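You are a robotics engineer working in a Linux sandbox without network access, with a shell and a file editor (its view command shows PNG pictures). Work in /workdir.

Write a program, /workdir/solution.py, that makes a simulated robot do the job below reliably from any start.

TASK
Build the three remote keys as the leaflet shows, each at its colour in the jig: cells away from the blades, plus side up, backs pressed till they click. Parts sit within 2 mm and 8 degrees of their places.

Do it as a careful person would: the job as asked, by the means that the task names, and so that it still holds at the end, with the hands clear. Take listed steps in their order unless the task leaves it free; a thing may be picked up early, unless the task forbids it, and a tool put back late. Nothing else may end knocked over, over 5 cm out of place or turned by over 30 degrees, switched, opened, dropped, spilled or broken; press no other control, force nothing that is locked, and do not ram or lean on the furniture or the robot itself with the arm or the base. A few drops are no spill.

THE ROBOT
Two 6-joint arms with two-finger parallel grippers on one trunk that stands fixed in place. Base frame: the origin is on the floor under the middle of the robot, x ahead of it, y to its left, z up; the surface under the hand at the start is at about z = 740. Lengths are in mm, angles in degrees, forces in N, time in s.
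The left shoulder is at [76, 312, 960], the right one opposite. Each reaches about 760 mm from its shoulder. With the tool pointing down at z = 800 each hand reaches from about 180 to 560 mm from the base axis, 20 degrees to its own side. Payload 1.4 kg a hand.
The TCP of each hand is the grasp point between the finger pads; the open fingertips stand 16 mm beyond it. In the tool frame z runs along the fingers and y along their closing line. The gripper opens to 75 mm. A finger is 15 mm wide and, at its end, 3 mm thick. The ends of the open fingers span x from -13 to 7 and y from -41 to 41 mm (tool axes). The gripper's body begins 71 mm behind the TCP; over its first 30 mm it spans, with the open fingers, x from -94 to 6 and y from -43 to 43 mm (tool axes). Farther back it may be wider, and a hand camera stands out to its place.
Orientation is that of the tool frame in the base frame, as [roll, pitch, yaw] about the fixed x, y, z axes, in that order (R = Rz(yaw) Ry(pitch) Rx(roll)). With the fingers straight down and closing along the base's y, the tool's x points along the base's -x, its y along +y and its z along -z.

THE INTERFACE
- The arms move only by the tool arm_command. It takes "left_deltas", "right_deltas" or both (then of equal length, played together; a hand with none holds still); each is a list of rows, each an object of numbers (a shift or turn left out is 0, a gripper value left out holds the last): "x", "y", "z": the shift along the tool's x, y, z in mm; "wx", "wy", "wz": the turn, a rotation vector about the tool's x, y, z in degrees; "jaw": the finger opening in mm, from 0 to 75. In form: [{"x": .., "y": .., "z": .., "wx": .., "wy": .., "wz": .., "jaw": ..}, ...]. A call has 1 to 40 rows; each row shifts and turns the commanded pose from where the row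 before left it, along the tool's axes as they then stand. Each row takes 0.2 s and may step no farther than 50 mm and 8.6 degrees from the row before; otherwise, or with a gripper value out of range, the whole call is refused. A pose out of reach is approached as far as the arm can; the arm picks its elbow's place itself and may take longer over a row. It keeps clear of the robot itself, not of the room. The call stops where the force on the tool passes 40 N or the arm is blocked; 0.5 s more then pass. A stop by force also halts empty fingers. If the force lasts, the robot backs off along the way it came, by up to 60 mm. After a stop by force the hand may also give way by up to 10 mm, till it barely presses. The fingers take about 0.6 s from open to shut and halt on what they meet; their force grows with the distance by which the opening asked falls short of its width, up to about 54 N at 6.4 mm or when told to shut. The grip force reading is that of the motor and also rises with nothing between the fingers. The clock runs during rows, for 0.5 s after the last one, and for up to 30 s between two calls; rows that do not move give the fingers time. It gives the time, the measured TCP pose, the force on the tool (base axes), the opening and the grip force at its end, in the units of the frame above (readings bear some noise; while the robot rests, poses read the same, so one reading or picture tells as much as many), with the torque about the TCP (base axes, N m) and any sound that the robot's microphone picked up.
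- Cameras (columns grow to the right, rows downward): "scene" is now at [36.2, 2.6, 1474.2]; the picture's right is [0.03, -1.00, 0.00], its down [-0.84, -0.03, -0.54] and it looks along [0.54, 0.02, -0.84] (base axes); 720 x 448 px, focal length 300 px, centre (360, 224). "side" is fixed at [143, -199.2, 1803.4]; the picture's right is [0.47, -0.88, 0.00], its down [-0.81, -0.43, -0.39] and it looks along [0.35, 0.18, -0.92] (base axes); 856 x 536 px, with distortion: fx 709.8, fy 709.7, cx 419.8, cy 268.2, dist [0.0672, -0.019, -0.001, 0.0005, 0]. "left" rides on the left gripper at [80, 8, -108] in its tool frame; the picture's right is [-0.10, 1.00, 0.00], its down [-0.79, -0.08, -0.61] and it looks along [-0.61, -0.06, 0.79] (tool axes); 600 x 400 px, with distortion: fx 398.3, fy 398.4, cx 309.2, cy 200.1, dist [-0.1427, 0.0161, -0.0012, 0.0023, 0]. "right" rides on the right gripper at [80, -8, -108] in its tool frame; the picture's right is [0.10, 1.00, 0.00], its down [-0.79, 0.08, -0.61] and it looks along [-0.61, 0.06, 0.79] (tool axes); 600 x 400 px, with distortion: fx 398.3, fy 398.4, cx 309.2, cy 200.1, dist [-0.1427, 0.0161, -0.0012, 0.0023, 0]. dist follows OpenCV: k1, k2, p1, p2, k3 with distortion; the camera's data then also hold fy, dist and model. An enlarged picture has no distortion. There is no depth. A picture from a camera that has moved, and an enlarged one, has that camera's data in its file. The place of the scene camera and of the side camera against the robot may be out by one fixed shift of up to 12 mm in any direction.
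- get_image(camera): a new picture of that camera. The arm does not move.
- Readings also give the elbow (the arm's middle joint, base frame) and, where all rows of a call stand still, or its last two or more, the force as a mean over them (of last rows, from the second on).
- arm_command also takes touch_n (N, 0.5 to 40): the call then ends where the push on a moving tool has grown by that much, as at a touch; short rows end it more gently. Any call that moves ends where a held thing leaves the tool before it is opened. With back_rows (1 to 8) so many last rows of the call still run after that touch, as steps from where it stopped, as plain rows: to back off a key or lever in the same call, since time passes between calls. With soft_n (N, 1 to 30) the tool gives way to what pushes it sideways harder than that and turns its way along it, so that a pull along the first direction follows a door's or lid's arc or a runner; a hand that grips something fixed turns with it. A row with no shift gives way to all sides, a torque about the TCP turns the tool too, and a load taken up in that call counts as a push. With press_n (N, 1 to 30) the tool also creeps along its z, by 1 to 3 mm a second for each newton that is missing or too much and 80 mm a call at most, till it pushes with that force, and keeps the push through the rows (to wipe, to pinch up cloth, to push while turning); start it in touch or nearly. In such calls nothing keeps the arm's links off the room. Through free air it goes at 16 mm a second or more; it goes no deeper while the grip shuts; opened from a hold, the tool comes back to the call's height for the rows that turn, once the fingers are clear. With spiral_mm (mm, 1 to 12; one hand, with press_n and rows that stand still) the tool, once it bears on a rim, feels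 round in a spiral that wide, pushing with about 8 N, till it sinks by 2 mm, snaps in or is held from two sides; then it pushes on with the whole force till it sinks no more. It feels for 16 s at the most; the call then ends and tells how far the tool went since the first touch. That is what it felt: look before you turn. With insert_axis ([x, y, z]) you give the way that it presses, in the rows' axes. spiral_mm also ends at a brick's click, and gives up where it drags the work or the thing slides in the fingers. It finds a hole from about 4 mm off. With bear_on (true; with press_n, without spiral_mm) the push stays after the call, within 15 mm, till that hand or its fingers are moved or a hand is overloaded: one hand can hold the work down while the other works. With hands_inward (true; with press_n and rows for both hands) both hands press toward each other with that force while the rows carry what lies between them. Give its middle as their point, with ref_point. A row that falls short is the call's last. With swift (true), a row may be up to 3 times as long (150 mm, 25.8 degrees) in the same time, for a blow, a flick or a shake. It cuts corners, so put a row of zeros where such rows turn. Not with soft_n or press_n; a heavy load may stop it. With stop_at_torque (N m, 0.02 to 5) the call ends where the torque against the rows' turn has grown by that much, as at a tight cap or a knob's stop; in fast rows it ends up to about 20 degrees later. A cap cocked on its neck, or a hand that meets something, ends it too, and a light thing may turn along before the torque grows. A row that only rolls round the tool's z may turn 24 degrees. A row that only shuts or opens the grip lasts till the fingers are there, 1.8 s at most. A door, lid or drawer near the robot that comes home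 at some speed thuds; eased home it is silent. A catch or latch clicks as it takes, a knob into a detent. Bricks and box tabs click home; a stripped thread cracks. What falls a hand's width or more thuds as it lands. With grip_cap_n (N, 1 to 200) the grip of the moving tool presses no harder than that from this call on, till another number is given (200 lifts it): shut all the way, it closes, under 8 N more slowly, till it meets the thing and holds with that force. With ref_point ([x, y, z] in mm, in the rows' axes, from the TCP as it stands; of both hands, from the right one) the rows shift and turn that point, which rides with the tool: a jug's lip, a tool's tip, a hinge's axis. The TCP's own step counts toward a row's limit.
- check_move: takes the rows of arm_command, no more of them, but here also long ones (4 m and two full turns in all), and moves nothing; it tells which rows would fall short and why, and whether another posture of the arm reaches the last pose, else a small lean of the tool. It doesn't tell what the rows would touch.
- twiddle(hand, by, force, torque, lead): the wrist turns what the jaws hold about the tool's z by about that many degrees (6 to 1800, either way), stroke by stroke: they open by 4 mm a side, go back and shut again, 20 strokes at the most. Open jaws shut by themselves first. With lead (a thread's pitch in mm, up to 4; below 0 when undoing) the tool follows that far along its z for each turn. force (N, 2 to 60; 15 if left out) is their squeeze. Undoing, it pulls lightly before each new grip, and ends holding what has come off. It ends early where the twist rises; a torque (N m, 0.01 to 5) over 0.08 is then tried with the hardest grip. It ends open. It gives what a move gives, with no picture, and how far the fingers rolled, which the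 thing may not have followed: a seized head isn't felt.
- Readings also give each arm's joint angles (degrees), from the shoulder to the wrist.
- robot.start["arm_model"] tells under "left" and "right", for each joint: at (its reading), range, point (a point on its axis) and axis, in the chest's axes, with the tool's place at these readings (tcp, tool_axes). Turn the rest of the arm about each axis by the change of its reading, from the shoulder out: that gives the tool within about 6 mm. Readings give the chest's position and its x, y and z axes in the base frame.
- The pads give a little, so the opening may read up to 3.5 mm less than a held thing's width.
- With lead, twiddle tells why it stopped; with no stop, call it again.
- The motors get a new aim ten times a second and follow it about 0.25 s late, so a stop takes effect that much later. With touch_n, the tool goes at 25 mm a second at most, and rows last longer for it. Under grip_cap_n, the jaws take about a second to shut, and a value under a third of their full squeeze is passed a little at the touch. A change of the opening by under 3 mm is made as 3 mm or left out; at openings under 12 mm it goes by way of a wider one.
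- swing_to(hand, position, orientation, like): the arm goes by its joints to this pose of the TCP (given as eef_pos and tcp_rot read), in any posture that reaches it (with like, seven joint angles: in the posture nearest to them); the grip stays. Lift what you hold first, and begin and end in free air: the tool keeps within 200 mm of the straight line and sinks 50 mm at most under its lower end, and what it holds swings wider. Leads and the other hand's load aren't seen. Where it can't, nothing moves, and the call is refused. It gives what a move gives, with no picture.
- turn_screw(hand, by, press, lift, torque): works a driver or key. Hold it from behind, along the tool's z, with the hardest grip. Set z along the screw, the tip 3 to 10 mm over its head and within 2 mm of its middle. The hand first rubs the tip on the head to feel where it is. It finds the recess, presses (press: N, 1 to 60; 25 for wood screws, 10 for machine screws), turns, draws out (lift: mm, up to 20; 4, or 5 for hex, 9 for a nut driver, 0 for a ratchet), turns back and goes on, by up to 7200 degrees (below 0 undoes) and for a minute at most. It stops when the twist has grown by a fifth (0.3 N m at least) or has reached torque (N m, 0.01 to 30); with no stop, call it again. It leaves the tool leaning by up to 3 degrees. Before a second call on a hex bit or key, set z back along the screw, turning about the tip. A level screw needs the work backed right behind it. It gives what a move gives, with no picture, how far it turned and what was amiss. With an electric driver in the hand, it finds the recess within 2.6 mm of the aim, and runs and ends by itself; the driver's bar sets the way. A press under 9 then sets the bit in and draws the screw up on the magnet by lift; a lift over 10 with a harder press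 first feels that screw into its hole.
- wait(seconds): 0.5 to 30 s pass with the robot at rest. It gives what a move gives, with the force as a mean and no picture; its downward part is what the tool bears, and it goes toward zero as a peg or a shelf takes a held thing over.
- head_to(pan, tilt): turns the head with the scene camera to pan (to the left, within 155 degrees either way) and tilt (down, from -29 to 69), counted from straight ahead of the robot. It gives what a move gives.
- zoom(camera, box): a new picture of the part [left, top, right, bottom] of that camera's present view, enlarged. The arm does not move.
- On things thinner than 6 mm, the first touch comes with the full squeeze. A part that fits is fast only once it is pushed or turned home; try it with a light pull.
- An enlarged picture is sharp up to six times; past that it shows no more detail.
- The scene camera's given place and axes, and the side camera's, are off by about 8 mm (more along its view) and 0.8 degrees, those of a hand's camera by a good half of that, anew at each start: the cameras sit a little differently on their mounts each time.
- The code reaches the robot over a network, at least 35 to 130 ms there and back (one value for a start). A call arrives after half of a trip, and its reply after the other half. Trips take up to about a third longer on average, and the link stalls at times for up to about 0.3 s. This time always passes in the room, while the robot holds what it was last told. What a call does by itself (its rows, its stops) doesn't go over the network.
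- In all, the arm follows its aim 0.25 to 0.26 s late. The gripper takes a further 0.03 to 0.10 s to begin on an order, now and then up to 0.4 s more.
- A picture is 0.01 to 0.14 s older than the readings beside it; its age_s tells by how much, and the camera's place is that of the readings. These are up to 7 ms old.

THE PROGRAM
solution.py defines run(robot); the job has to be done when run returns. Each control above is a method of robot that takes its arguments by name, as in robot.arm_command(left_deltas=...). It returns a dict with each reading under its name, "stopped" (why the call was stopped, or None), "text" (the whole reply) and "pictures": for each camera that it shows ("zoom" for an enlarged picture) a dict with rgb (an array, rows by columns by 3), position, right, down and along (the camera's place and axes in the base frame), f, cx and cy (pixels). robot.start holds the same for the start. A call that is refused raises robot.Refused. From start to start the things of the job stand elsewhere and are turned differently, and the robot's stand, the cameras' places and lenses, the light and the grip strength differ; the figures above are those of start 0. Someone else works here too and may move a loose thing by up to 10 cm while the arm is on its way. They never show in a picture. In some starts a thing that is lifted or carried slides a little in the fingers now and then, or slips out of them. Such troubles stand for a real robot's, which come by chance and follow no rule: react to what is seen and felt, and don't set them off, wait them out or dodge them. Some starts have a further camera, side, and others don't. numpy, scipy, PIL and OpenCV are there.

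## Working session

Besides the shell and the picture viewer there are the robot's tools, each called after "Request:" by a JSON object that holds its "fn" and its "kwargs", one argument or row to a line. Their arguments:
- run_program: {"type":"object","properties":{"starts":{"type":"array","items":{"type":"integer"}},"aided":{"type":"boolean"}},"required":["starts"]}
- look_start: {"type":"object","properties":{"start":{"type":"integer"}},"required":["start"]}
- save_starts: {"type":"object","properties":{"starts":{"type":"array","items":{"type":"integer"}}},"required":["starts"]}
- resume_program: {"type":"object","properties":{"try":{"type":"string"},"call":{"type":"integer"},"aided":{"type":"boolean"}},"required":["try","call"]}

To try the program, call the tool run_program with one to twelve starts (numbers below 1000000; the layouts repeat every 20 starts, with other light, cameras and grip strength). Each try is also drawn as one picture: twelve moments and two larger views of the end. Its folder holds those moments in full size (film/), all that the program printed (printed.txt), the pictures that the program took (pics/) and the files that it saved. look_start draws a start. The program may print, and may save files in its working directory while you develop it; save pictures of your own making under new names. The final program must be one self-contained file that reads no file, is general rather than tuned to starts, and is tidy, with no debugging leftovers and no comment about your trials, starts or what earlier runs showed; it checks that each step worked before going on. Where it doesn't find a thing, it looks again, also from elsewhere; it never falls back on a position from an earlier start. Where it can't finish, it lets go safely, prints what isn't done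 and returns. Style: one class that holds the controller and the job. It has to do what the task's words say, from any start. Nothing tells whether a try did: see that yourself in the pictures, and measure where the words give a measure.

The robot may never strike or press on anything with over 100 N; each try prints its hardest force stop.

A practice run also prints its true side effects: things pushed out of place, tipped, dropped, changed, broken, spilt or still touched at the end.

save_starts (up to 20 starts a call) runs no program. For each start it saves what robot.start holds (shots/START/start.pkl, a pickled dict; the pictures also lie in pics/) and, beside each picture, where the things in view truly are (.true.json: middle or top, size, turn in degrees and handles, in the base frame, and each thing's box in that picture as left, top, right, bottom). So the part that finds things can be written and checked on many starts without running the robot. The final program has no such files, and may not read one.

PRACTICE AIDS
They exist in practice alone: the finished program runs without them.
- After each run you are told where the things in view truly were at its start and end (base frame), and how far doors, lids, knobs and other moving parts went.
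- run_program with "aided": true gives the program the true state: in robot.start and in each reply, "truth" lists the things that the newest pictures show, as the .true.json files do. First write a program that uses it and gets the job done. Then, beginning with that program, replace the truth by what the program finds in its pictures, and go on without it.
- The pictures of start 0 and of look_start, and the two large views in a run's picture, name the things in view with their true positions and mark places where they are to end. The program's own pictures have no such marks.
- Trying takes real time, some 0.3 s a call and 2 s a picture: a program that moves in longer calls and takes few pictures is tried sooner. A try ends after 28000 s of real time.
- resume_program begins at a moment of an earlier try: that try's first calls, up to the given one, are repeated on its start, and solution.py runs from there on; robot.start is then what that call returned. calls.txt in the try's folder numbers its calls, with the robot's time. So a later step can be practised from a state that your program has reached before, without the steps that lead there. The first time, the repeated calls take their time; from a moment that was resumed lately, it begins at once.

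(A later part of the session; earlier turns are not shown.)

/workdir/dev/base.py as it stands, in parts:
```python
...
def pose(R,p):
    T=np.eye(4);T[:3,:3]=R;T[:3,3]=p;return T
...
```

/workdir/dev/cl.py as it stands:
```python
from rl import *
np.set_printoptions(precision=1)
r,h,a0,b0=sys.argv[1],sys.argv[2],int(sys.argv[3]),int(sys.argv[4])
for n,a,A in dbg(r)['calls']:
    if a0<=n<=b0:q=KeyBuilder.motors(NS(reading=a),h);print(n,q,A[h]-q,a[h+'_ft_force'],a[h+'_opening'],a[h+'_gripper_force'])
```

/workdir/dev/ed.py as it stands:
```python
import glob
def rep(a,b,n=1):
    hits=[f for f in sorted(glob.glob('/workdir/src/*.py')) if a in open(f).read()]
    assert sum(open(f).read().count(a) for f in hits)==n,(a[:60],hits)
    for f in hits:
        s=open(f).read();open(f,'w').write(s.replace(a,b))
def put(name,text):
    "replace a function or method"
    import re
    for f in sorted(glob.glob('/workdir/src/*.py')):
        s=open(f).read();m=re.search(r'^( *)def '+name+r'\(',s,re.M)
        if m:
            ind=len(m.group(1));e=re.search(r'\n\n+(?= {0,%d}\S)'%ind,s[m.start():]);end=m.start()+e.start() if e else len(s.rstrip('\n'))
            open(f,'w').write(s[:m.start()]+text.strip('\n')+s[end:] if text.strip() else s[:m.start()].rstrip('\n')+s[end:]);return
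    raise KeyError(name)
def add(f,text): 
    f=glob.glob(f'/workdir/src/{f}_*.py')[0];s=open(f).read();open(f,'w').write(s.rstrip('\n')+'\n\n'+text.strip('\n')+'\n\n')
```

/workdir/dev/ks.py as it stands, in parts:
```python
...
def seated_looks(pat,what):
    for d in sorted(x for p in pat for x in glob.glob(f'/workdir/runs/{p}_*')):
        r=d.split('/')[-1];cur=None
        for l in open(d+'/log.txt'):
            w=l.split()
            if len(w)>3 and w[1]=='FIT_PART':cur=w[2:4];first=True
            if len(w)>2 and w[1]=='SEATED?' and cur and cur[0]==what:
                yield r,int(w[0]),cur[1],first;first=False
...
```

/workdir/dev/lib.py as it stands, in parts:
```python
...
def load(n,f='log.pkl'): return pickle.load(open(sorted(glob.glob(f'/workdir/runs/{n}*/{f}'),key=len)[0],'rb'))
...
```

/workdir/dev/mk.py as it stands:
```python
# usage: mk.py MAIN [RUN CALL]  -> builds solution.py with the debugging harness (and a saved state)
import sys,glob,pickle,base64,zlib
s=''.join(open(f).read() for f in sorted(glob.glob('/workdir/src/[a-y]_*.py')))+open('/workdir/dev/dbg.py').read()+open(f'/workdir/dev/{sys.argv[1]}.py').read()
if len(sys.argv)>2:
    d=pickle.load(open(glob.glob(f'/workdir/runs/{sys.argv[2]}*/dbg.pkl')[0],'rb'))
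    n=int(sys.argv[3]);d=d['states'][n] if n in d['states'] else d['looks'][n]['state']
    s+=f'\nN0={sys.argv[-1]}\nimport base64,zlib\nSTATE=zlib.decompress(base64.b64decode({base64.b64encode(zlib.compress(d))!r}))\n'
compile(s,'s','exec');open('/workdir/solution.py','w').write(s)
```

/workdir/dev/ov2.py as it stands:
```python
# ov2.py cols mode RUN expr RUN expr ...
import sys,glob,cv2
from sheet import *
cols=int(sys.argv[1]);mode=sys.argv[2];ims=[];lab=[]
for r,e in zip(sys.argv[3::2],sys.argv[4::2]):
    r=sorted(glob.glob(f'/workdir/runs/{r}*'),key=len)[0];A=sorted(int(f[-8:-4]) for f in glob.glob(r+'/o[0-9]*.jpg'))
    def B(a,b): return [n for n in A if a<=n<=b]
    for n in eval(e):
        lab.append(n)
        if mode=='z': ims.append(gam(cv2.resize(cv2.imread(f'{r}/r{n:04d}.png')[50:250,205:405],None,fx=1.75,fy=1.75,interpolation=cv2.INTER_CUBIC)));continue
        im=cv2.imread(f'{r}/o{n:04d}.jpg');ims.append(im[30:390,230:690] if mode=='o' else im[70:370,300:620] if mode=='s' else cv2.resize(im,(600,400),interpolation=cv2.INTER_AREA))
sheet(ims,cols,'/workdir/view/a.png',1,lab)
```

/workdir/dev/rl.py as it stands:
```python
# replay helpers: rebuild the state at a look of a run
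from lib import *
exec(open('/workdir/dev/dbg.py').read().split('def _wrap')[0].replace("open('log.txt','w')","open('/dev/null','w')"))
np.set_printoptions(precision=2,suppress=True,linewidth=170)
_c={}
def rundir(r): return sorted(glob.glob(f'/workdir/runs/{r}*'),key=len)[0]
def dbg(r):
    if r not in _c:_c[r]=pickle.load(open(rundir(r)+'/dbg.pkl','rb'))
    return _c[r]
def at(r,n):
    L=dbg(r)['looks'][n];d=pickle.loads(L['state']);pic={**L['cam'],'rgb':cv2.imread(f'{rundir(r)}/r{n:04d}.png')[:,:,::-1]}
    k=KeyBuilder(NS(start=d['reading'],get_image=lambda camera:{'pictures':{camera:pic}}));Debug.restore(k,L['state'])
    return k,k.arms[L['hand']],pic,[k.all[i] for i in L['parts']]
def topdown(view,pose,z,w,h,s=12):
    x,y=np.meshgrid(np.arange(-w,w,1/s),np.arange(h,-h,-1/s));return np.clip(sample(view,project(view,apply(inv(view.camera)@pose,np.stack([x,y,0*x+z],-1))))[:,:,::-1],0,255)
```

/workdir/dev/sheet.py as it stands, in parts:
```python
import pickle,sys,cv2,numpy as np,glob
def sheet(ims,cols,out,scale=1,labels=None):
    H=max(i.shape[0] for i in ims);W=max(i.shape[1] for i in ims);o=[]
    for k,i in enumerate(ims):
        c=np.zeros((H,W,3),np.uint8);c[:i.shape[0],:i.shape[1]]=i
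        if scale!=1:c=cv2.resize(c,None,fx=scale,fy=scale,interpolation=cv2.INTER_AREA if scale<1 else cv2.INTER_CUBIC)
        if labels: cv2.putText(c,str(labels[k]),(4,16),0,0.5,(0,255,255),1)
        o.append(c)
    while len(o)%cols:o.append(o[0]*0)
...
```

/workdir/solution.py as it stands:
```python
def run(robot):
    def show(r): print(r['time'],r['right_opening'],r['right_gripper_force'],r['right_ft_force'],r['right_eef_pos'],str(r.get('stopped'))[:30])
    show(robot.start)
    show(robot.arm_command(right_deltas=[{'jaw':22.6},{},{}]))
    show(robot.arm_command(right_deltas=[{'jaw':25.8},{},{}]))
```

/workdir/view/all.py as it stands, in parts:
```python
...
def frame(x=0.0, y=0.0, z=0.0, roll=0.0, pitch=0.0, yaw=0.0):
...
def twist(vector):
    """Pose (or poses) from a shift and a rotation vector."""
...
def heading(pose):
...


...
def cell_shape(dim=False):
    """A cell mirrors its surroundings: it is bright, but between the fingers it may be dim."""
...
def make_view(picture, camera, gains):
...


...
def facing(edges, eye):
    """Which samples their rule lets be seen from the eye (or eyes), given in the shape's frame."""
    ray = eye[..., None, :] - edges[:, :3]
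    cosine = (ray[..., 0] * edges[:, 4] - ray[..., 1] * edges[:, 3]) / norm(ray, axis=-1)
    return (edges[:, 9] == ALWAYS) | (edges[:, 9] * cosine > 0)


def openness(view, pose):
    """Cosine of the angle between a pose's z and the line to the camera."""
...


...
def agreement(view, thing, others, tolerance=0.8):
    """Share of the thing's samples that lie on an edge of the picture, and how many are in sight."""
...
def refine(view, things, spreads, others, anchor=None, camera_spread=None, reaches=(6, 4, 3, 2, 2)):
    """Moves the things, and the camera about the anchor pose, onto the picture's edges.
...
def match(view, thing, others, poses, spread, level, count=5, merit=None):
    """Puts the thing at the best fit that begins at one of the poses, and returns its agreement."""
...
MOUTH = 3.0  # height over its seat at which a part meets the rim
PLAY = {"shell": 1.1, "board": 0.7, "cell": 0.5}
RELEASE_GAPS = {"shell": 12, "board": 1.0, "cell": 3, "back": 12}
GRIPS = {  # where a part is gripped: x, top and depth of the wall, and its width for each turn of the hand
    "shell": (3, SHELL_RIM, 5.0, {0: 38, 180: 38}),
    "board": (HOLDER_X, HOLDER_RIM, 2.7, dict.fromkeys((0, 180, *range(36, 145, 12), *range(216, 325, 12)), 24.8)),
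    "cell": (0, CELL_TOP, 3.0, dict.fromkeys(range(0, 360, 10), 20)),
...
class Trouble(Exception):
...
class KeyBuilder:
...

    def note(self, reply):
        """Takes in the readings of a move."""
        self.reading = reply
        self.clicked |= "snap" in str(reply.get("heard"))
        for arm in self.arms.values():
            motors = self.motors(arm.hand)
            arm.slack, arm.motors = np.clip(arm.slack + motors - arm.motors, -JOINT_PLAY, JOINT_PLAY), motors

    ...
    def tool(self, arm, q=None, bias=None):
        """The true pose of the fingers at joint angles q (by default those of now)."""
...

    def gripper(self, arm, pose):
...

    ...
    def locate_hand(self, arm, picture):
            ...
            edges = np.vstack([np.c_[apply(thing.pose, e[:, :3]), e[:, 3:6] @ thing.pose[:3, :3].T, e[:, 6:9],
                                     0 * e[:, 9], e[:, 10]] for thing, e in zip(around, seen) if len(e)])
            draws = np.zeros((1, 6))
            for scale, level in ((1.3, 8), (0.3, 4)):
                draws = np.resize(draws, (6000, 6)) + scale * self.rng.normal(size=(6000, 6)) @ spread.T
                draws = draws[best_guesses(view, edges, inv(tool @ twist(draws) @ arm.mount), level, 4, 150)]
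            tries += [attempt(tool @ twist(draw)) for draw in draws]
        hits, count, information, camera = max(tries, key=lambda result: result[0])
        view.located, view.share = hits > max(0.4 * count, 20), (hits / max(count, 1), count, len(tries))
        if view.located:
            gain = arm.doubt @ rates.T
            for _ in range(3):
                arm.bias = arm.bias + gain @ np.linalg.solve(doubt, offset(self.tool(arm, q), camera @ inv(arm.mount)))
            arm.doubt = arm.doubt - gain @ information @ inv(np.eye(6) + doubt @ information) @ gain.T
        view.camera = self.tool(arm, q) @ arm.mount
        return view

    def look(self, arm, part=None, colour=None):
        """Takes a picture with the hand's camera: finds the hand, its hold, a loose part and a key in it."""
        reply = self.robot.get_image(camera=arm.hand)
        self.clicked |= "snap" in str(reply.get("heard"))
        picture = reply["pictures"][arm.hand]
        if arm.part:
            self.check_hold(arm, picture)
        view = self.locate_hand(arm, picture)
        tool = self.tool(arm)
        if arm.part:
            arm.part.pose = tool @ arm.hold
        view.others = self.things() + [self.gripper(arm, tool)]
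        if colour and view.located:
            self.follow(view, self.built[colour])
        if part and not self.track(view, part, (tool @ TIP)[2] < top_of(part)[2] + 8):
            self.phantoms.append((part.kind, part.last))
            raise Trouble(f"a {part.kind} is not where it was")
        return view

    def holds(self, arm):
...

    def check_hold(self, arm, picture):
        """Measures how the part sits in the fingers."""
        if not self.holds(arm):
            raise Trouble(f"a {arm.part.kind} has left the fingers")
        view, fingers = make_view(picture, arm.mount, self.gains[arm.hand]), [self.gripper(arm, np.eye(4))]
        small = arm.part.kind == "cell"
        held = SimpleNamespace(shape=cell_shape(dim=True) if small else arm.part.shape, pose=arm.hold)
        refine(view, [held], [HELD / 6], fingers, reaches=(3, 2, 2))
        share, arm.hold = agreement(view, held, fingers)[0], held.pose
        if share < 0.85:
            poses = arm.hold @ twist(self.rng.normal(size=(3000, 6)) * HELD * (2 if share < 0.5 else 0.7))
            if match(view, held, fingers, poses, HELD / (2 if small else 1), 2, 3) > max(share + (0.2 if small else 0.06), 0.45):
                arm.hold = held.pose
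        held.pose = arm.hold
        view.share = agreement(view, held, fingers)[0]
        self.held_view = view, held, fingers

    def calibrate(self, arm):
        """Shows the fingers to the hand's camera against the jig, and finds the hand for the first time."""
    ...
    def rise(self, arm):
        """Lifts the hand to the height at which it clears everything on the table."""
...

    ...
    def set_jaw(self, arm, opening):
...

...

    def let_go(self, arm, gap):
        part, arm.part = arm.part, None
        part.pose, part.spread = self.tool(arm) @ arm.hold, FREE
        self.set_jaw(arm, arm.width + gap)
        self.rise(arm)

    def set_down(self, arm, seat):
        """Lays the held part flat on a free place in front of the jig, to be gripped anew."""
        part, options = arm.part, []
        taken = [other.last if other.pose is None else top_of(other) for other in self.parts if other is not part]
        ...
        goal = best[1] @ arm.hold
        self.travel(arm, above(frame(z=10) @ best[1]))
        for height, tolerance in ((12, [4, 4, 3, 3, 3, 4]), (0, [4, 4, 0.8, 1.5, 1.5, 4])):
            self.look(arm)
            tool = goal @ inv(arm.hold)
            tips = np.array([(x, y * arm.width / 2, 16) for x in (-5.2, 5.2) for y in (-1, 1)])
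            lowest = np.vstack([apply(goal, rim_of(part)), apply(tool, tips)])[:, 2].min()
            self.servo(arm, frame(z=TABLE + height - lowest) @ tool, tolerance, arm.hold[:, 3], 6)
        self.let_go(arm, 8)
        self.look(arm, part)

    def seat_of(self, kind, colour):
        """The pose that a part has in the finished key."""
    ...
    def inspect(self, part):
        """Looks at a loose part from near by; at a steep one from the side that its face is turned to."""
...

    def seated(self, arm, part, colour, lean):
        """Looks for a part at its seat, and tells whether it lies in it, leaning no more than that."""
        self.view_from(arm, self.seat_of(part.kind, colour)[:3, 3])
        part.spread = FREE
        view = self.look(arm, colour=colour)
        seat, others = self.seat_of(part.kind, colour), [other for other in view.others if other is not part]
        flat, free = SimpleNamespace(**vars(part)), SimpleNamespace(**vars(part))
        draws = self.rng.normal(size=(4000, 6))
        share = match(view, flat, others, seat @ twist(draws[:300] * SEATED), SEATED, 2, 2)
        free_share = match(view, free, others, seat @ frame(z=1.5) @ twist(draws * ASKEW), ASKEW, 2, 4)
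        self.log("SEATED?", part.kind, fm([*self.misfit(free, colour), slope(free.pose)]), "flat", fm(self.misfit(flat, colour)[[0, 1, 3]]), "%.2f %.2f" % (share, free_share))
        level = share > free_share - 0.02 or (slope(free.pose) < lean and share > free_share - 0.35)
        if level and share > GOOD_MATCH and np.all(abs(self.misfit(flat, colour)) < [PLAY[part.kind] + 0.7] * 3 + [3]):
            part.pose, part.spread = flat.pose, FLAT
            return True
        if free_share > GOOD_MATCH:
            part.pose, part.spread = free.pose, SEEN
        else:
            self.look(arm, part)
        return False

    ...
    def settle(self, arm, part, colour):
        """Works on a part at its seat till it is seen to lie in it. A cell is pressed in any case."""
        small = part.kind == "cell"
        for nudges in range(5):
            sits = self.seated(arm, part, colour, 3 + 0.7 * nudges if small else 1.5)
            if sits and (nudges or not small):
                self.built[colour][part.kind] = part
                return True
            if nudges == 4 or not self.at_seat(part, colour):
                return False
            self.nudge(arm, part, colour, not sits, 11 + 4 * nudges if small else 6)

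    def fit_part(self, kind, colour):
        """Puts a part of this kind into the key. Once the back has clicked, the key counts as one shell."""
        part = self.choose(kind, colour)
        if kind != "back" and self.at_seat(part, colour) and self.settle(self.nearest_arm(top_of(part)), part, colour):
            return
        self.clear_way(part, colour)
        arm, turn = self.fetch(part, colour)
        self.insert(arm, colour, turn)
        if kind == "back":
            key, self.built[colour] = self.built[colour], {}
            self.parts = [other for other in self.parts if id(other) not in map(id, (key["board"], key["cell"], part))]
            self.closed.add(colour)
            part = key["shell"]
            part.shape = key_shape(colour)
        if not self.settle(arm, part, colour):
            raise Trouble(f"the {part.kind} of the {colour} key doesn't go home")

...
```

View /workdir/view/a.png

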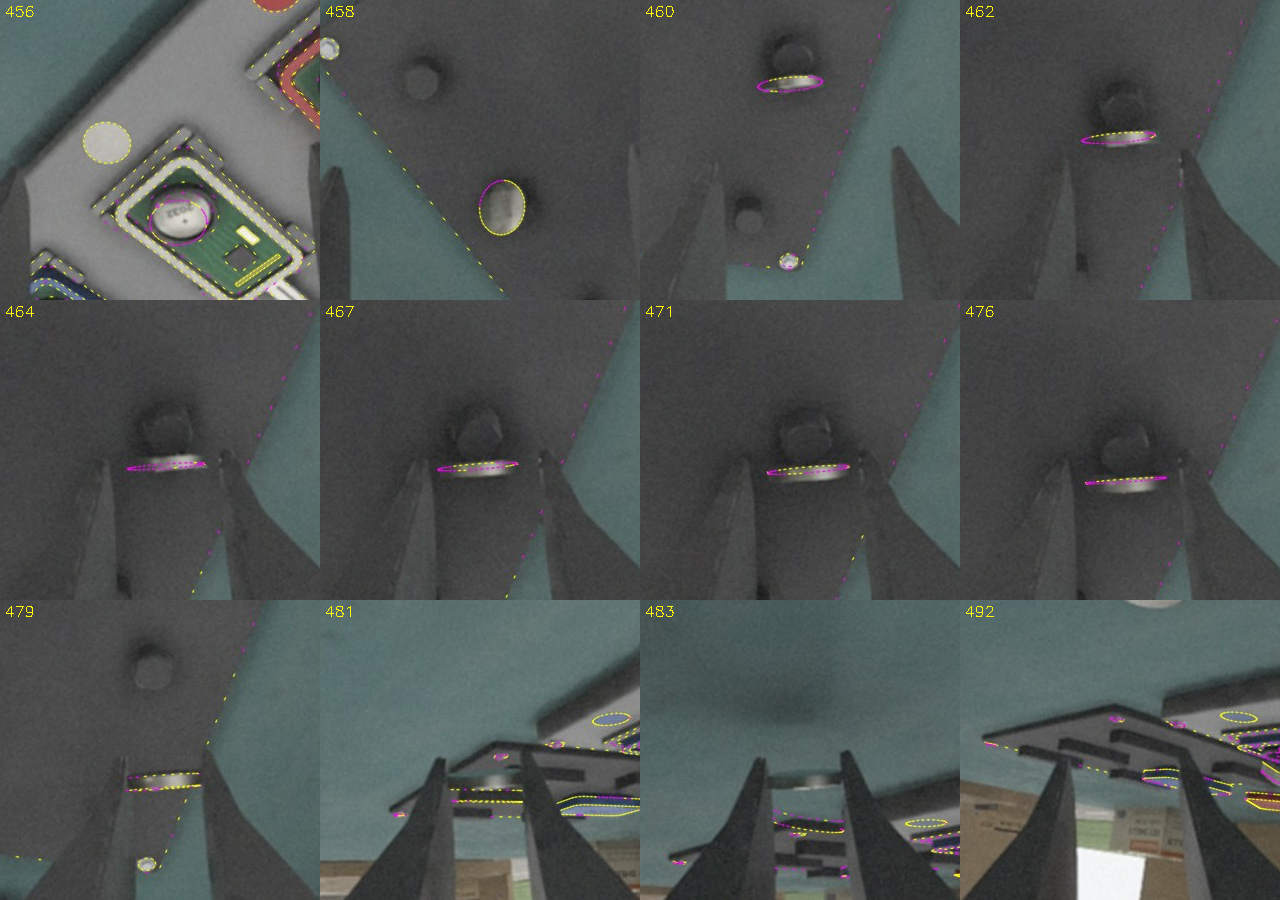

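```bash
cd /workdir/dev; export OMP_NUM_THREADS=1; cat > e.py <<'E'
from ed import *
rep('''    return (edges[:, 9] == ALWAYS) | (edges[:, 9] * cosine > 0)''','''    return (edges[:, 9] == ALWAYS) | (edges[:, 9] * (cosine - 0.05) > 0.05)''')
rep('2.7, dict.fromkeys((0, 180, *range(36, 145, 12), *range(216, 325, 12)), 24.8))','2.9, dict.fromkeys((*range(45, 136, 9), *range(225, 316, 9)), 24.8))')
rep('"board": 1.0, "cell": 3','"board": 2, "cell": 3')
rep('PLAY = {"shell": 1.1, "board": 0.7, "cell": 0.5}','LEEWAY = {"shell": 1.8, "board": 1.4, "cell": 2.0}  # how far off its seat\'s middle a part may be seen')
rep('[PLAY[part.kind] + 0.7]','[LEEWAY[part.kind]]')
rep('''        self.reading = reply
        self.clicked |= "snap" in str(reply.get("heard"))
''','''        self.reading = reply
        self.listen(reply)
''')
rep('''        self.clicked |= "snap" in str(reply.get("heard"))
''','''        self.listen(reply)
''')
rep('''    def note(self, reply):''','''    def listen(self, reply):
        """Keeps track of whether a back has last snapped on or popped off."""
        heard = str(reply.get("heard"))
        if "snap" in heard or "pop" in heard:
            self.clicked = heard.rfind("snap") > heard.rfind("pop")

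    def note(self, reply):''')
put('check_hold','''
    def check_hold(self, arm, picture):
        """Measures how the part sits in the fingers, unless it is seen edge-on."""
        if not self.holds(arm):
            raise Trouble(f"a {arm.part.kind} has left the fingers")
        view, fingers = make_view(picture, arm.mount, self.gains[arm.hand]), [self.gripper(arm, np.eye(4))]
        small = arm.part.kind == "cell"
        if openness(view, arm.hold) < (0.3 if small else 0.1):
            return
        held = SimpleNamespace(shape=cell_shape(dim=True) if small else arm.part.shape, pose=arm.hold)
        refine(view, [held], [HELD / 6], fingers, reaches=(3, 2, 2))
        share, arm.hold = agreement(view, held, fingers)[0], held.pose
        if share < 0.85:
            poses = arm.hold @ twist(self.rng.normal(size=(3000, 6)) * HELD * (2 if share < 0.5 else 0.7))
            spread, margin = (HELD / 2, 0.2) if small else (HELD, 0.06)
            if match(view, held, fingers, poses, spread, 2, 3) > max(share + margin, 0.45):
                arm.hold = held.pose
''')
put('let_go','''
    def let_go(self, arm, gap):
        part, arm.part = arm.part, None
        part.pose, part.spread = self.tool(arm) @ arm.hold, FREE
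        self.set_jaw(arm, arm.width + gap)
        if self.reading[arm.hand + "_opening"] < arm.width + 0.3:
            self.set_jaw(arm, arm.width + gap + 3)
        self.rise(arm)
''')
rep('''        self.let_go(arm, 8)
        self.look(arm, part)
''','''        self.let_go(arm, 8)
        part.pose = frame(*part.pose[:2, 3], TABLE, yaw=heading(part.pose))
        self.inspect(part)
''')
rep('''            sits = self.seated(arm, part, colour, 3 + 0.7 * nudges if small else 1.5)
''','''            lean = 1.5 + 3 * small + 0.7 * nudges * (small or colour in self.closed)
            sits = self.seated(arm, part, colour, lean)
''')
rep('''        if kind == "back":
            key, self''','''        if kind == "back":
            if not self.clicked:
                raise Trouble(f"the {colour} back has come off again")
            key, self''')
rep('view.located, view.share = hits > max(0.4 * count, 20), (hits / max(count, 1), count, len(tries))','view.located = hits > max(0.4 * count, 20)\n        view.share = hits / max(count, 1), count, len(tries)  #D')
import re,glob
for f in glob.glob('/workdir/src/*.py'):
    s=open(f).read();open(f,'w').write(re.sub(r'^( *self\.log\(.*)$',r'\1  #D',s,flags=re.M))
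rep('''                arm.hold = held.pose

''','''                arm.hold = held.pose
        held.pose = arm.hold; view.share = agreement(view, held, fingers)[0]; self.held_view = view, held, fingers  #D

''')
E
python3 e.py; grep -n "#D" ../src/*.py | cut -c1-80; python3 ks.py 2>&1 | awk '{printf "%s ",$3}'
cat > mv.py <<'E'
from rl import *
# loose things that changed place between head views
for d in sorted(x for p in sys.argv[1:] for x in glob.glob(f'/workdir/runs/{p}_*')):
    r=d.split('/')[-1];H=dbg(r)['heads']
    s=int(r.split('start')[1])%20;T0=json.load(open(f'/workdir/shots/{s}/pics/000_scene.true.json'))['things']
    T=H[min(H)]['truth'];o=''
    for t in T0:
        dd=min(norm(np.subtract(t['centre'],u['centre'])) for u in T if u['name']==t['name']) if any(u['name']==t['name'] for u in T) else -1
        if dd>3:o+=f" {t['name']} {dd:.0f}"
    print(r,len(T),o)
E
python3 mv.py 029
```

```text
../src/e_arm.py:103:        view.share = hits / max(count, 1), count, len(tries)
../src/e_arm.py:151:        held.pose = arm.hold; view.share = agreement(view, h
../src/h_job.py:66:        self.log("tucked %.1f" % pull, fm(place[:3]))  #D
../src/h_job.py:77:        self.log("pressed", force - 3, fm(self.reading[arm.ha
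../src/h_job.py:201:        self.log("SEATED?", part.kind, fm([*self.misfit(free
../src/h_job.py:271:        self.log("rubbed", fm((inv(self.seat_of(part.kind, c
0.78 0.93 0.73 0.95 0.94 0.92 0.76 0.90 0.86 0.91 0.89 0.77 0.92 0.90 0.89 0.91 0.90 0.86 0.82 0.84 0.96 0.92 0.85 0.92 0.72 0.83 029_start0 12 
029_start10 12 
029_start23 12 
029_start27 12 
029_start31 12 
029_start6 12 
```

```bash
cd /workdir/dev; python3 mk.py m1
```

```text
(no output)
```

Request:
{"fn": "run_program", "kwargs": {
  "starts": [28,32,33,34,36,38,39],
  "aided": true
}}

```text
start 28: the program ran to its end; ended at 638 s after 603 calls; force stops 0; side effects: none; picture: runs/031_start28/film.png
truly, at the start (base frame, mm): key shell middle [503.0, 278.0, 759.0], turned -100.0 degrees; circuit board middle [450.0, -140.0, 759.0], turned -95.0 degrees; coin cell middle [606.0, 337.0, 757.0], turned -98.0 degrees; key shell middle [499.0, 218.0, 759.0], turned -95.0 degrees; circuit board middle [461.0, -205.0, 759.0], turned -96.0 degrees; coin cell middle [587.0, 275.0, 752.0], turned -92.0 degrees; key shell middle [511.0, 346.0, 759.0], turned -95.0 degrees; circuit board middle [437.0, -268.0, 759.0], turned -95.0 degrees; coin cell middle [595.0, 210.0, 757.0], turned -91.0 degrees; key back middle [420.0, -362.0, 744.0], turned -156.0 degrees; key back middle [539.0, -149.0, 754.0], turned -95.0 degrees; key back middle [651.0, -192.0, 744.0], turned 180.0 degrees; leaflet middle [736.0, 75.0, 873.0], turned -94.0 degrees
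truly, at the end (base frame, mm): key shell middle [514.0, 111.0, 756.0], turned -95.0 degrees; circuit board middle [494.0, 113.0, 759.0], turned -95.0 degrees; coin cell middle [470.0, 39.0, 760.0], turned -140.0 degrees; key shell middle [506.0, 35.0, 756.0], turned -95.0 degrees; circuit board middle [486.0, 38.0, 759.0], turned -95.0 degrees; coin cell middle [464.0, -36.0, 760.0], turned 61.0 degrees; key shell middle [499.0, -39.0, 756.0], turned -95.0 degrees; circuit board middle [479.0, -38.0, 759.0], turned -95.0 degrees; coin cell middle [479.0, 114.0, 760.0], turned -112.0 degrees; key back middle [494.0, 113.0, 763.0], turned -95.0 degrees; key back middle [486.0, 37.0, 763.0], turned -95.0 degrees; key back middle [479.0, -37.0, 763.0], turned -95.0 degrees
fit_part: a cell is not where it was

start 32: the program ran to its end; ended at 689 s after 696 calls; force stops 0; side effects: none; picture: runs/031_start32/film.png
truly, at the start (base frame, mm): key shell middle [501.0, 129.0, 759.0], turned -87.0 degrees; circuit board middle [481.0, -302.0, 759.0], turned -91.0 degrees; coin cell middle [592.0, 184.0, 754.0], turned -85.0 degrees; key shell middle [507.0, 65.0, 759.0], turned -88.0 degrees; circuit board middle [484.0, -371.0, 759.0], turned -98.0 degrees; coin cell middle [582.0, 129.0, 748.0], turned -86.0 degrees; key shell middle [512.0, 193.0, 759.0], turned -98.0 degrees; circuit board middle [483.0, -424.0, 759.0], turned -91.0 degrees; coin cell middle [598.0, 53.0, 757.0], turned -91.0 degrees; key back middle [688.0, -320.0, 744.0], turned 166.0 degrees; key back middle [578.0, -193.0, 756.0], turned -50.0 degrees; key back middle [570.0, -367.0, 754.0], turned -91.0 degrees
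truly, at the end (base frame, mm): key shell middle [526.0, -47.0, 756.0], turned -91.0 degrees; circuit board middle [503.0, -196.0, 759.0], turned -90.0 degrees; coin cell middle [488.0, -196.0, 760.0], turned 77.0 degrees; key shell middle [524.0, -122.0, 756.0], turned -91.0 degrees; circuit board middle [505.0, -121.0, 759.0], turned -91.0 degrees; coin cell middle [491.0, -47.0, 760.0], turned -115.0 degrees; key shell middle [524.0, -196.0, 756.0], turned -91.0 degrees; circuit board middle [506.0, -47.0, 759.0], turned -91.0 degrees; coin cell middle [490.0, -121.0, 760.0], turned -120.0 degrees; key back middle [506.0, -47.0, 763.0], turned -90.0 degrees; key back middle [504.0, -122.0, 763.0], turned -91.0 degrees; key back middle [504.0, -196.0, 763.0], turned -91.0 degrees

start 33: the program ran to its end; ended at 680 s after 707 calls; force stops 0; side effects: none; picture: runs/031_start33/film.png
truly, at the start (base frame, mm): key shell middle [484.0, 160.0, 759.0], turned -85.0 degrees; circuit board middle [475.0, -264.0, 759.0], turned -89.0 degrees; coin cell middle [570.0, 204.0, 748.0], turned -81.0 degrees; key shell middle [486.0, 98.0, 759.0], turned -89.0 degrees; circuit board middle [476.0, -328.0, 759.0], turned -89.0 degrees; coin cell middle [581.0, 163.0, 757.0], turned -89.0 degrees; key shell middle [477.0, 228.0, 759.0], turned -87.0 degrees; circuit board middle [476.0, -392.0, 759.0], turned -89.0 degrees; coin cell middle [574.0, 116.0, 748.0], turned -87.0 degrees; key back middle [655.0, -307.0, 744.0], turned 139.0 degrees; key back middle [580.0, -182.0, 754.0], turned 86.0 degrees; key back middle [566.0, -327.0, 754.0], turned -89.0 degrees
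truly, at the end (base frame, mm): key shell middle [512.0, -8.0, 756.0], turned -89.0 degrees; circuit board middle [493.0, -158.0, 759.0], turned -89.0 degrees; coin cell middle [477.0, -9.0, 760.0], turned -157.0 degrees; key shell middle [512.0, -83.0, 756.0], turned -89.0 degrees; circuit board middle [492.0, -84.0, 759.0], turned -89.0 degrees; coin cell middle [478.0, -84.0, 760.0], turned -117.0 degrees; key shell middle [513.0, -158.0, 756.0], turned -89.0 degrees; circuit board middle [492.0, -9.0, 759.0], turned -90.0 degrees; coin cell middle [477.0, -158.0, 760.0], turned -104.0 degrees; key back middle [492.0, -9.0, 763.0], turned 91.0 degrees; key back middle [492.0, -83.0, 763.0], turned 91.0 degrees; key back middle [493.0, -159.0, 763.0], turned -89.0 degrees

start 34: the program ran to its end; ended at 701 s after 711 calls; force stops 0; side effects: none; picture: runs/031_start34/film.png
truly, at the start (base frame, mm): key shell middle [497.0, 218.0, 759.0], turned -94.0 degrees; circuit board middle [466.0, -199.0, 759.0], turned -91.0 degrees; coin cell middle [574.0, 275.0, 748.0], turned -104.0 degrees; key shell middle [496.0, 157.0, 759.0], turned -87.0 degrees; circuit board middle [465.0, -267.0, 759.0], turned -86.0 degrees; coin cell middle [585.0, 220.0, 757.0], turned -87.0 degrees; key shell middle [490.0, 287.0, 759.0], turned -92.0 degrees; circuit board middle [463.0, -327.0, 759.0], turned -91.0 degrees; coin cell middle [584.0, 178.0, 748.0], turned -87.0 degrees; key back middle [714.0, -273.0, 744.0], turned -21.0 degrees; key back middle [617.0, -19.0, 744.0], turned 82.0 degrees; key back middle [554.0, -265.0, 754.0], turned -91.0 degrees
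truly, at the end (base frame, mm): key shell middle [511.0, 55.0, 756.0], turned -91.0 degrees; circuit board middle [491.0, 55.0, 759.0], turned -90.0 degrees; coin cell middle [476.0, 55.0, 760.0], turned 80.0 degrees; key shell middle [509.0, -20.0, 756.0], turned -91.0 degrees; circuit board middle [488.0, -94.0, 759.0], turned -91.0 degrees; coin cell middle [474.0, -19.0, 760.0], turned -132.0 degrees; key shell middle [508.0, -95.0, 756.0], turned -91.0 degrees; circuit board middle [489.0, -20.0, 759.0], turned -91.0 degrees; coin cell middle [473.0, -94.0, 760.0], turned -131.0 degrees; key back middle [491.0, 56.0, 763.0], turned 89.0 degrees; key back middle [489.0, -19.0, 763.0], turned 89.0 degrees; key back middle [488.0, -94.0, 763.0], turned -91.0 degrees
fit_part: a cell is not where it was

start 36: the program ran to its end; ended at 673 s after 675 calls; force stops 0; side effects: none; picture: runs/031_start36/film.png
truly, at the start (base frame, mm): key shell middle [478.0, 223.0, 759.0], turned -99.0 degrees; circuit board middle [459.0, -204.0, 759.0], turned -91.0 degrees; coin cell middle [561.0, 284.0, 752.0], turned -88.0 degrees; key shell middle [478.0, 158.0, 759.0], turned -91.0 degrees; circuit board middle [459.0, -268.0, 759.0], turned -91.0 degrees; coin cell middle [564.0, 234.0, 748.0], turned -86.0 degrees; key shell middle [479.0, 286.0, 759.0], turned -91.0 degrees; circuit board middle [458.0, -332.0, 759.0], turned -91.0 degrees; coin cell middle [560.0, 170.0, 748.0], turned -95.0 degrees; key back middle [676.0, -300.0, 744.0], turned -114.0 degrees; key back middle [628.0, -32.0, 744.0], turned 164.0 degrees; key back middle [549.0, -269.0, 754.0], turned -91.0 degrees
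truly, at the end (base frame, mm): key shell middle [502.0, 51.0, 756.0], turned -91.0 degrees; circuit board middle [482.0, 52.0, 759.0], turned -91.0 degrees; coin cell middle [465.0, -98.0, 760.0], turned 116.0 degrees; key shell middle [501.0, -24.0, 756.0], turned -90.0 degrees; circuit board middle [480.0, -99.0, 759.0], turned -90.0 degrees; coin cell middle [468.0, 52.0, 760.0], turned -138.0 degrees; key shell middle [501.0, -99.0, 756.0], turned -91.0 degrees; circuit board middle [481.0, -24.0, 759.0], turned -90.0 degrees; coin cell middle [466.0, -24.0, 760.0], turned -111.0 degrees; key back middle [482.0, 51.0, 763.0], turned -91.0 degrees; key back middle [481.0, -24.0, 763.0], turned -90.0 degrees; key back middle [481.0, -98.0, 763.0], turned -90.0 degrees

start 38: the program ran to its end; ended at 574 s after 569 calls; force stops 0; side effects: none; picture: runs/031_start38/film.png
truly, at the start (base frame, mm): key shell middle [483.0, 246.0, 759.0], turned -83.0 degrees; circuit board middle [468.0, -188.0, 759.0], turned -88.0 degrees; coin cell middle [572.0, 295.0, 753.0], turned -80.0 degrees; key shell middle [472.0, 182.0, 759.0], turned -95.0 degrees; circuit board middle [460.0, -246.0, 759.0], turned -90.0 degrees; coin cell middle [573.0, 243.0, 757.0], turned -90.0 degrees; key shell middle [477.0, 308.0, 759.0], turned -90.0 degrees; circuit board middle [463.0, -306.0, 759.0], turned -87.0 degrees; coin cell middle [575.0, 197.0, 748.0], turned -91.0 degrees; key back middle [559.0, -419.0, 744.0], turned 103.0 degrees; key back middle [550.0, -183.0, 754.0], turned -90.0 degrees; key back middle [675.0, -300.0, 744.0], turned -162.0 degrees
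truly, at the end (base frame, mm): key shell middle [501.0, 74.0, 756.0], turned -90.0 degrees; circuit board middle [481.0, 75.0, 759.0], turned -90.0 degrees; coin cell middle [465.0, -78.0, 760.0], turned -119.0 degrees; key shell middle [501.0, -2.0, 756.0], turned -90.0 degrees; circuit board middle [480.0, -77.0, 759.0], turned -90.0 degrees; coin cell middle [465.0, 75.0, 760.0], turned -159.0 degrees; key shell middle [500.0, -77.0, 756.0], turned -90.0 degrees; circuit board middle [480.0, -2.0, 759.0], turned -89.0 degrees; coin cell middle [465.0, -2.0, 760.0], turned -167.0 degrees; key back middle [481.0, 74.0, 763.0], turned 90.0 degrees; key back middle [481.0, -2.0, 763.0], turned -90.0 degrees; key back middle [480.0, -77.0, 763.0], turned -91.0 degrees

start 39: the program ran to its end; ended at 802 s after 812 calls; force stops 0; side effects: none; picture: runs/031_start39/film.png
truly, at the start (base frame, mm): key shell middle [457.0, 256.0, 759.0], turned -84.0 degrees; circuit board middle [487.0, -169.0, 759.0], turned -84.0 degrees; coin cell middle [545.0, 330.0, 757.0], turned -84.0 degrees; key shell middle [452.0, 194.0, 759.0], turned -82.0 degrees; circuit board middle [500.0, -229.0, 759.0], turned -85.0 degrees; coin cell middle [545.0, 263.0, 755.0], turned -69.0 degrees; key shell middle [457.0, 321.0, 759.0], turned -89.0 degrees; circuit board middle [512.0, -291.0, 759.0], turned -84.0 degrees; coin cell middle [541.0, 214.0, 748.0], turned -76.0 degrees; key back middle [686.0, -222.0, 744.0], turned -16.0 degrees; key back middle [619.0, -132.0, 747.0], turned -142.0 degrees; key back middle [584.0, -223.0, 754.0], turned -84.0 degrees
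truly, at the end (base frame, mm): key shell middle [500.0, 90.0, 756.0], turned -84.0 degrees; circuit board middle [480.0, 87.0, 759.0], turned -83.0 degrees; coin cell middle [465.0, 86.0, 760.0], turned -153.0 degrees; key shell middle [508.0, 15.0, 756.0], turned -84.0 degrees; circuit board middle [496.0, -62.0, 759.0], turned -83.0 degrees; coin cell middle [480.0, -64.0, 760.0], turned 41.0 degrees; key shell middle [515.0, -60.0, 756.0], turned -84.0 degrees; circuit board middle [489.0, 13.0, 759.0], turned -84.0 degrees; coin cell middle [474.0, 12.0, 760.0], turned -100.0 degrees; key back middle [480.0, 88.0, 763.0], turned 95.0 degrees; key back middle [488.0, 13.0, 763.0], turned -84.0 degrees; key back middle [495.0, -62.0, 763.0], turned -84.0 degrees
fit_part: stopped in row 3 (right hand): the arm was blocked (hand on something outside); the commanded pose is now the measured one
fit_part: the white back has come off again
```

```bash
cd /workdir; dev/sm 031
```

```text
== 031_start28 |17 shR |46 shW |77 shB |122 boR |156 boW |187 boB |227 ceR N |288 ceW N (330 sl4.6 xy-0.9,0.4 0.96/0.94) |330 ceB SD !363 a cell is not where it was |374 ceB SEARCH N |446 baR SD P11 (514 sl3.2 xy0.1,0.5 0.74/0.74) |514 baW P11 |555 baB P11 END 593
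== 031_start32 |17 shR |47 shW |82 shB SD SD |184 boR |234 boW |264 boB |304 ceR (374 sl1.8 xy1.7,-1.3 0.95/0.96) N |386 ceW N |439 ceB SD (507 sl2.3 xy1.3,0.5 0.99/1.0) N |528 baR T558:2.5[-2.5 -2.2 1.4] P11 |569 baW T600:2.5[-3.0 -3.5 1.8] P14 |612 baB P11 (650 sl4.9 xy0.4,-0.4 0.57/0.73) N (667 sl3.8 xy-0.5,0.8 0.8/0.86) N (686 sl5.1 xy0.5,0.7 0.78/0.73) END 686
== 031_start33 |17 shR |50 shW |89 shB SD SD |187 boR |218 boW |266 boB |309 ceR (393 sl4.6 xy0.2,1.2 0.98/0.97) N (406 sl1.3 xy-0.2,1.3 0.97/0.99) |406 ceW N |463 ceB (547 sl1.0 xy2.4,-2.9 0.93/0.99) N (562 sl2.1 xy-1.0,1.8 0.96/0.98) |572 baR T605:2.9[-0.9 -1.3 1.7] P11 |616 baW P11 |655 baB P11 END 697
== 031_start34 |17 shR |55 shW |96 shB SD |158 boR |190 boW |221 boB |293 ceR (344 sl9.3 xy0.7,-0.7 0.64/0.99) N (358 sl4.2 xy-0.3,0.4 0.94/0.87) |358 ceW (385 sl6.2 xy0.7,-0.6 0.72/0.99) N |399 ceB !401 a cell is not where it was |411 ceB (465 sl9.4 xy-0.7,-0.3 0.75/0.99) N |489 baR DRAG SEARCH T569:2.9[-1.3 -2.0 1.4] P20 |583 baW P14 (637 sl1.9 xy1.4,0.5 0.74/0.89) N |659 baB T690:2.5[-2.6 -2.8 0.8] P11 END 701
== 031_start36 |17 shR |60 shW |104 shB SD |173 boR (203 sl0.9 xy-0.4,-0.2 0.7/0.7) |203 boW |245 boB T289:2.9[-1.8 -2.1 2.4] |304 ceR N (355 sl3.9 xy0.2,1.4 0.8/0.91) |355 ceW N |406 ceB SD N |491 baR P14 |541 baW P14 (609 sl0.4 xy1.0,-0.4 0.66/0.9) |609 baB T653:2.5[-1.8 -1.7 1.0] P14 END 665
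== 031_start38 |17 shR |48 shW |80 shB |125 boR |156 boW |188 boB |226 ceR (256 sl4.9 xy2.4,-0.3 0.98/1.0) N |276 ceW N (328 sl3.6 xy-1.0,0.6 0.99/0.99) |328 ceB SD N |416 baR T446:2.5[-1.0 -1.8 1.6] P11 N |475 baW P11 |522 baB P11 END 559
== 031_start39 |17 shR |51 shW |80 shB SD |154 boR |181 boW |243 boB |283 ceR (310 sl1.5 xy1.6,-0.9 0.89/0.97) N (321 sl5.2 xy-0.0,0.4 0.85/0.91) N (340 sl5.3 xy-0.1,0.2 0.8/0.8) |340 ceW (395 sl2.4 xy1.7,-1.7 0.98/0.99) N |406 ceB SD N (492 sl3.9 xy-1.1,-0.2 0.96/0.99) |502 baR !561 stopped in row 3 (right hand): the arm was blocked (hand on something  SD |582 baR P17 (643 sl6.0 xy0.2,0.5 0.73/0.67) |643 baW P14 684:pop !686 the white back has come off again |696 baW T736:2.9[-2.1 -2.8 0.9] P14 |748 baB P14 END 802
```

```bash
cd /workdir; dev/lg 031_start39 544 562 | grep -v "servo\|TROUBLE" | cut -c1-140; cd dev;  python3 cl.py 031_start39 right 553 559; ./lg 031_start39 668 686 | grep -v "servo\|TROUBLE" | cut -c1-130; python3 cl.py 031_start39 right 679 685; ./lg 031_start34 399 414 | grep -v TROUB| cut -c1-130;  ./lg 031_start28 346 382 | grep -v "TROUB\|servo"| cut -c1-130; python3 ov2.py 3 o 031_start28 "B(355,380)[:3]" 031_start34 "[401]" 031_start32 "[650]" 031_start36 "[609]"
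```

```text
545 tucked 1.7 [-1.0 -1.5 1.1]
547 jaw 60.0 67.2 55.6
558 STOPPED stopped in row 3 (right hand): the arm was blocked (hand on something outside); the commanded pose is now the measured one
561 RECOVER
561 SET_DOWN right 
553 [ 35.9  63.9  58.1  37.   54.9 -53.8] [-0.2  8.5  3.9  8.4  7.8 -0.4] [1.2, 0.8, 19.7] 67.2 56.0
554 [ 36.   63.8  58.5  36.6  55.  -53.4] [-0.2  9.6  4.6  9.4  8.9 -0.4] [0.4, 1.6, 24.8] 67.2 56.2
555 [ 36.   64.1  59.   36.1  55.2 -53.1] [-0.2 10.4  5.2 10.6  9.8 -0.4] [1.0, 1.6, 25.3] 67.2 55.8
556 [ 36.   64.3  59.2  35.8  55.3 -52.7] [-0.1 11.5  6.1 11.3 10.9 -0.5] [6.8, 3.9, 27.9] 67.2 56.0
557 [ 36.   64.   60.   35.   55.4 -52.3] [-0.1 13.   6.  12.7 12.  -0.5] [2.2, 1.1, 30.9] 66.9 55.7
558 [ 35.7  61.6  61.6  31.8  53.3 -51.7] [ 0.3 16.3  5.9 16.3 15.2 -0.7] [-8.7, -4.3, 1.8] 67.2 55.7
559 [ 34.   59.2  62.1  39.2  53.8 -54.2] [ 1.9 18.7  5.4  8.9 14.7  1.8] [5.1, 2.9, -1.4] 67.2 56.0
670 look r cam 0.70/495/1 jump 0.3 0.1 held 0.83 [-7.7 -0.2 -17.0 -39.2 -0.8 -89.8] at [466.7 11.4 764.4 2.0 -0.8 6.6]
672 look r cam 0.69/493/2 jump 0.3 0.1 held 0.86 [-7.7 -0.2 -17.0 -39.2 -0.9 -89.7] at [466.0 10.4 761.4 1.7 -0.8 6.6]
676 tucked 1.7 [-1.2 -2.0 1.3]
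678 jaw 60.0 67.2 57.0
681 SOUND heard: snap ['stopped', 'text', 'time', 'chest position', 'chest axes', 'head pan, tilt', 'heard', 'stops so far', 'trut
681 pressed 14 [3.8 2.9 12.8]
683 look r cam 0.71/457/1 jump 1.0 0.1 held 0.93 [-7.7 -0.2 -17.0 -39.3 -0.9 -89.7] at [466.1 9.9 759.2 0.6 0.1 6.7]
684 SOUND heard: pop ['stopped', 'text', 'time', 'chest position', 'chest axes', 'head pan, tilt', 'heard', 'stops so far', 'truth
684 LET_GO right 12
685 jaw 80.0 75.0 0.0
686 RECOVER
686 SURVEY
679 [ 28.1  57.1  69.9  36.1  52.3 -60. ] [0.  2.5 1.4 2.1 2.7 0.2] [-2.7, -1.0, 5.7] 67.2 57.2
680 [ 28.2  57.2  69.9  36.1  52.4 -59.9] [-0.1  3.5  2.   2.8  4.  -0.1] [-3.8, -1.6, 10.6] 67.2 57.2
681 [ 28.2  57.3  69.9  36.   52.4 -59.9] [-0.   4.5  2.6  3.6  5.1 -0. ] [3.8, 2.9, 12.8] 67.2 56.6
682 [ 28.   57.   69.9  35.8  51.8 -59.8] [ 0.1  0.6  0.2  0.6  1.  -0.1] [-2.4, -1.7, 2.4] 67.2 56.9
684 [ 28.2  57.   69.7  36.   51.8 -59.9] [-0.1  0.   0.2 -0.1  0.1  0.1] [-3.2, -1.6, 1.1] 67.2 57.1
685 [ 28.   57.   69.7  36.   51.7 -59.9] [ 0.   0.   0.2 -0.1  0.2  0.1] [0.7, 0.0, 0.3] 75.0 0.0
399 look l cam 0.88/927/1 jump 1.0 0.1
399 SEATED? cell [-0.5 0.2 -0.1 0 2.2] flat [-0.7 0.5 0.0] 0.98 1.00
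399 FIT_PART cell blue
399 plan 79 left turn 255 tool [579.7 183.6 762.9 0 -25.0 -53.2] w 20 0.7s
399 PICK cell10 
399 plan 79 left turn 255 tool [579.7 183.6 762.9 0 -25.0 -53.2] w 20 0.7s
401 look l cam 0.73/902/1 jump 0.8 0.4 cell LOST
401 RECOVER
401 SURVEY
411 FIT_PART cell blue
411 plan 72 left turn 225 tool [521.1 235.5 762.9 0 -25.0 -5.9] w 20 2.4s
411 PICK cell10 
411 plan 72 left turn 225 tool [521.1 235.5 762.9 0 -25.0 -5.9] w 20 2.1s
413 look l cam 0.92/205/1 jump 2.4 0.4 cell 0.96 [524.8 235.0 746.0 0 0 -95.9]F
347 look l cam 0.90/400/1 jump 0.6 0.3 held 0.87 [3.2 0 -14.5 0 15.2 179.9] at [350.9 0.2 799.8 -0.5 0.7 84.5]
349 look l cam 0.92/180/1 jump 0.4 0.1 held 0.70 [3.2 0 -14.5 0 15.2 179.9] at [350.2 13.0 753.0 0.1 0.3 84.3]
354 LET_GO left 8
355 jaw 28.0 27.8 0.0
358 look l cam 0.84/410/1 jump 0.7 0.2 cell 0.95 [348.8 14.7 740.0 0 0 85.0]F
358 PICK cell11 
358 plan 17 right turn 165 tool [348.8 14.7 756.2 0 0.0 55.0] w 20 2.5s
361 look r cam 0.91/561/1 jump 2.1 0.2 cell 1.00 [348.8 14.4 740.0 0 0 85.0]F
363 look r cam 0.80/408/1 jump 1.5 0.2 cell LOST
363 RECOVER
363 SURVEY
374 FIT_PART cell blue
374 SEARCH cell11 True
376 look l cam 0.84/556/1 jump 0.3 0.0
378 look l cam 0.81/656/1 jump 0.7 0.2
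380 look l cam 0.86/424/1 jump 0.5 0.3
380 plan 15 right turn 300 tool [260.3 12.9 756.2 0 0 56.8] w 20 2.5s
380 PICK cell11 
380 plan 15 right turn 300 tool [260.3 12.9 756.2 0 0 56.8] w 20 2.7s
```

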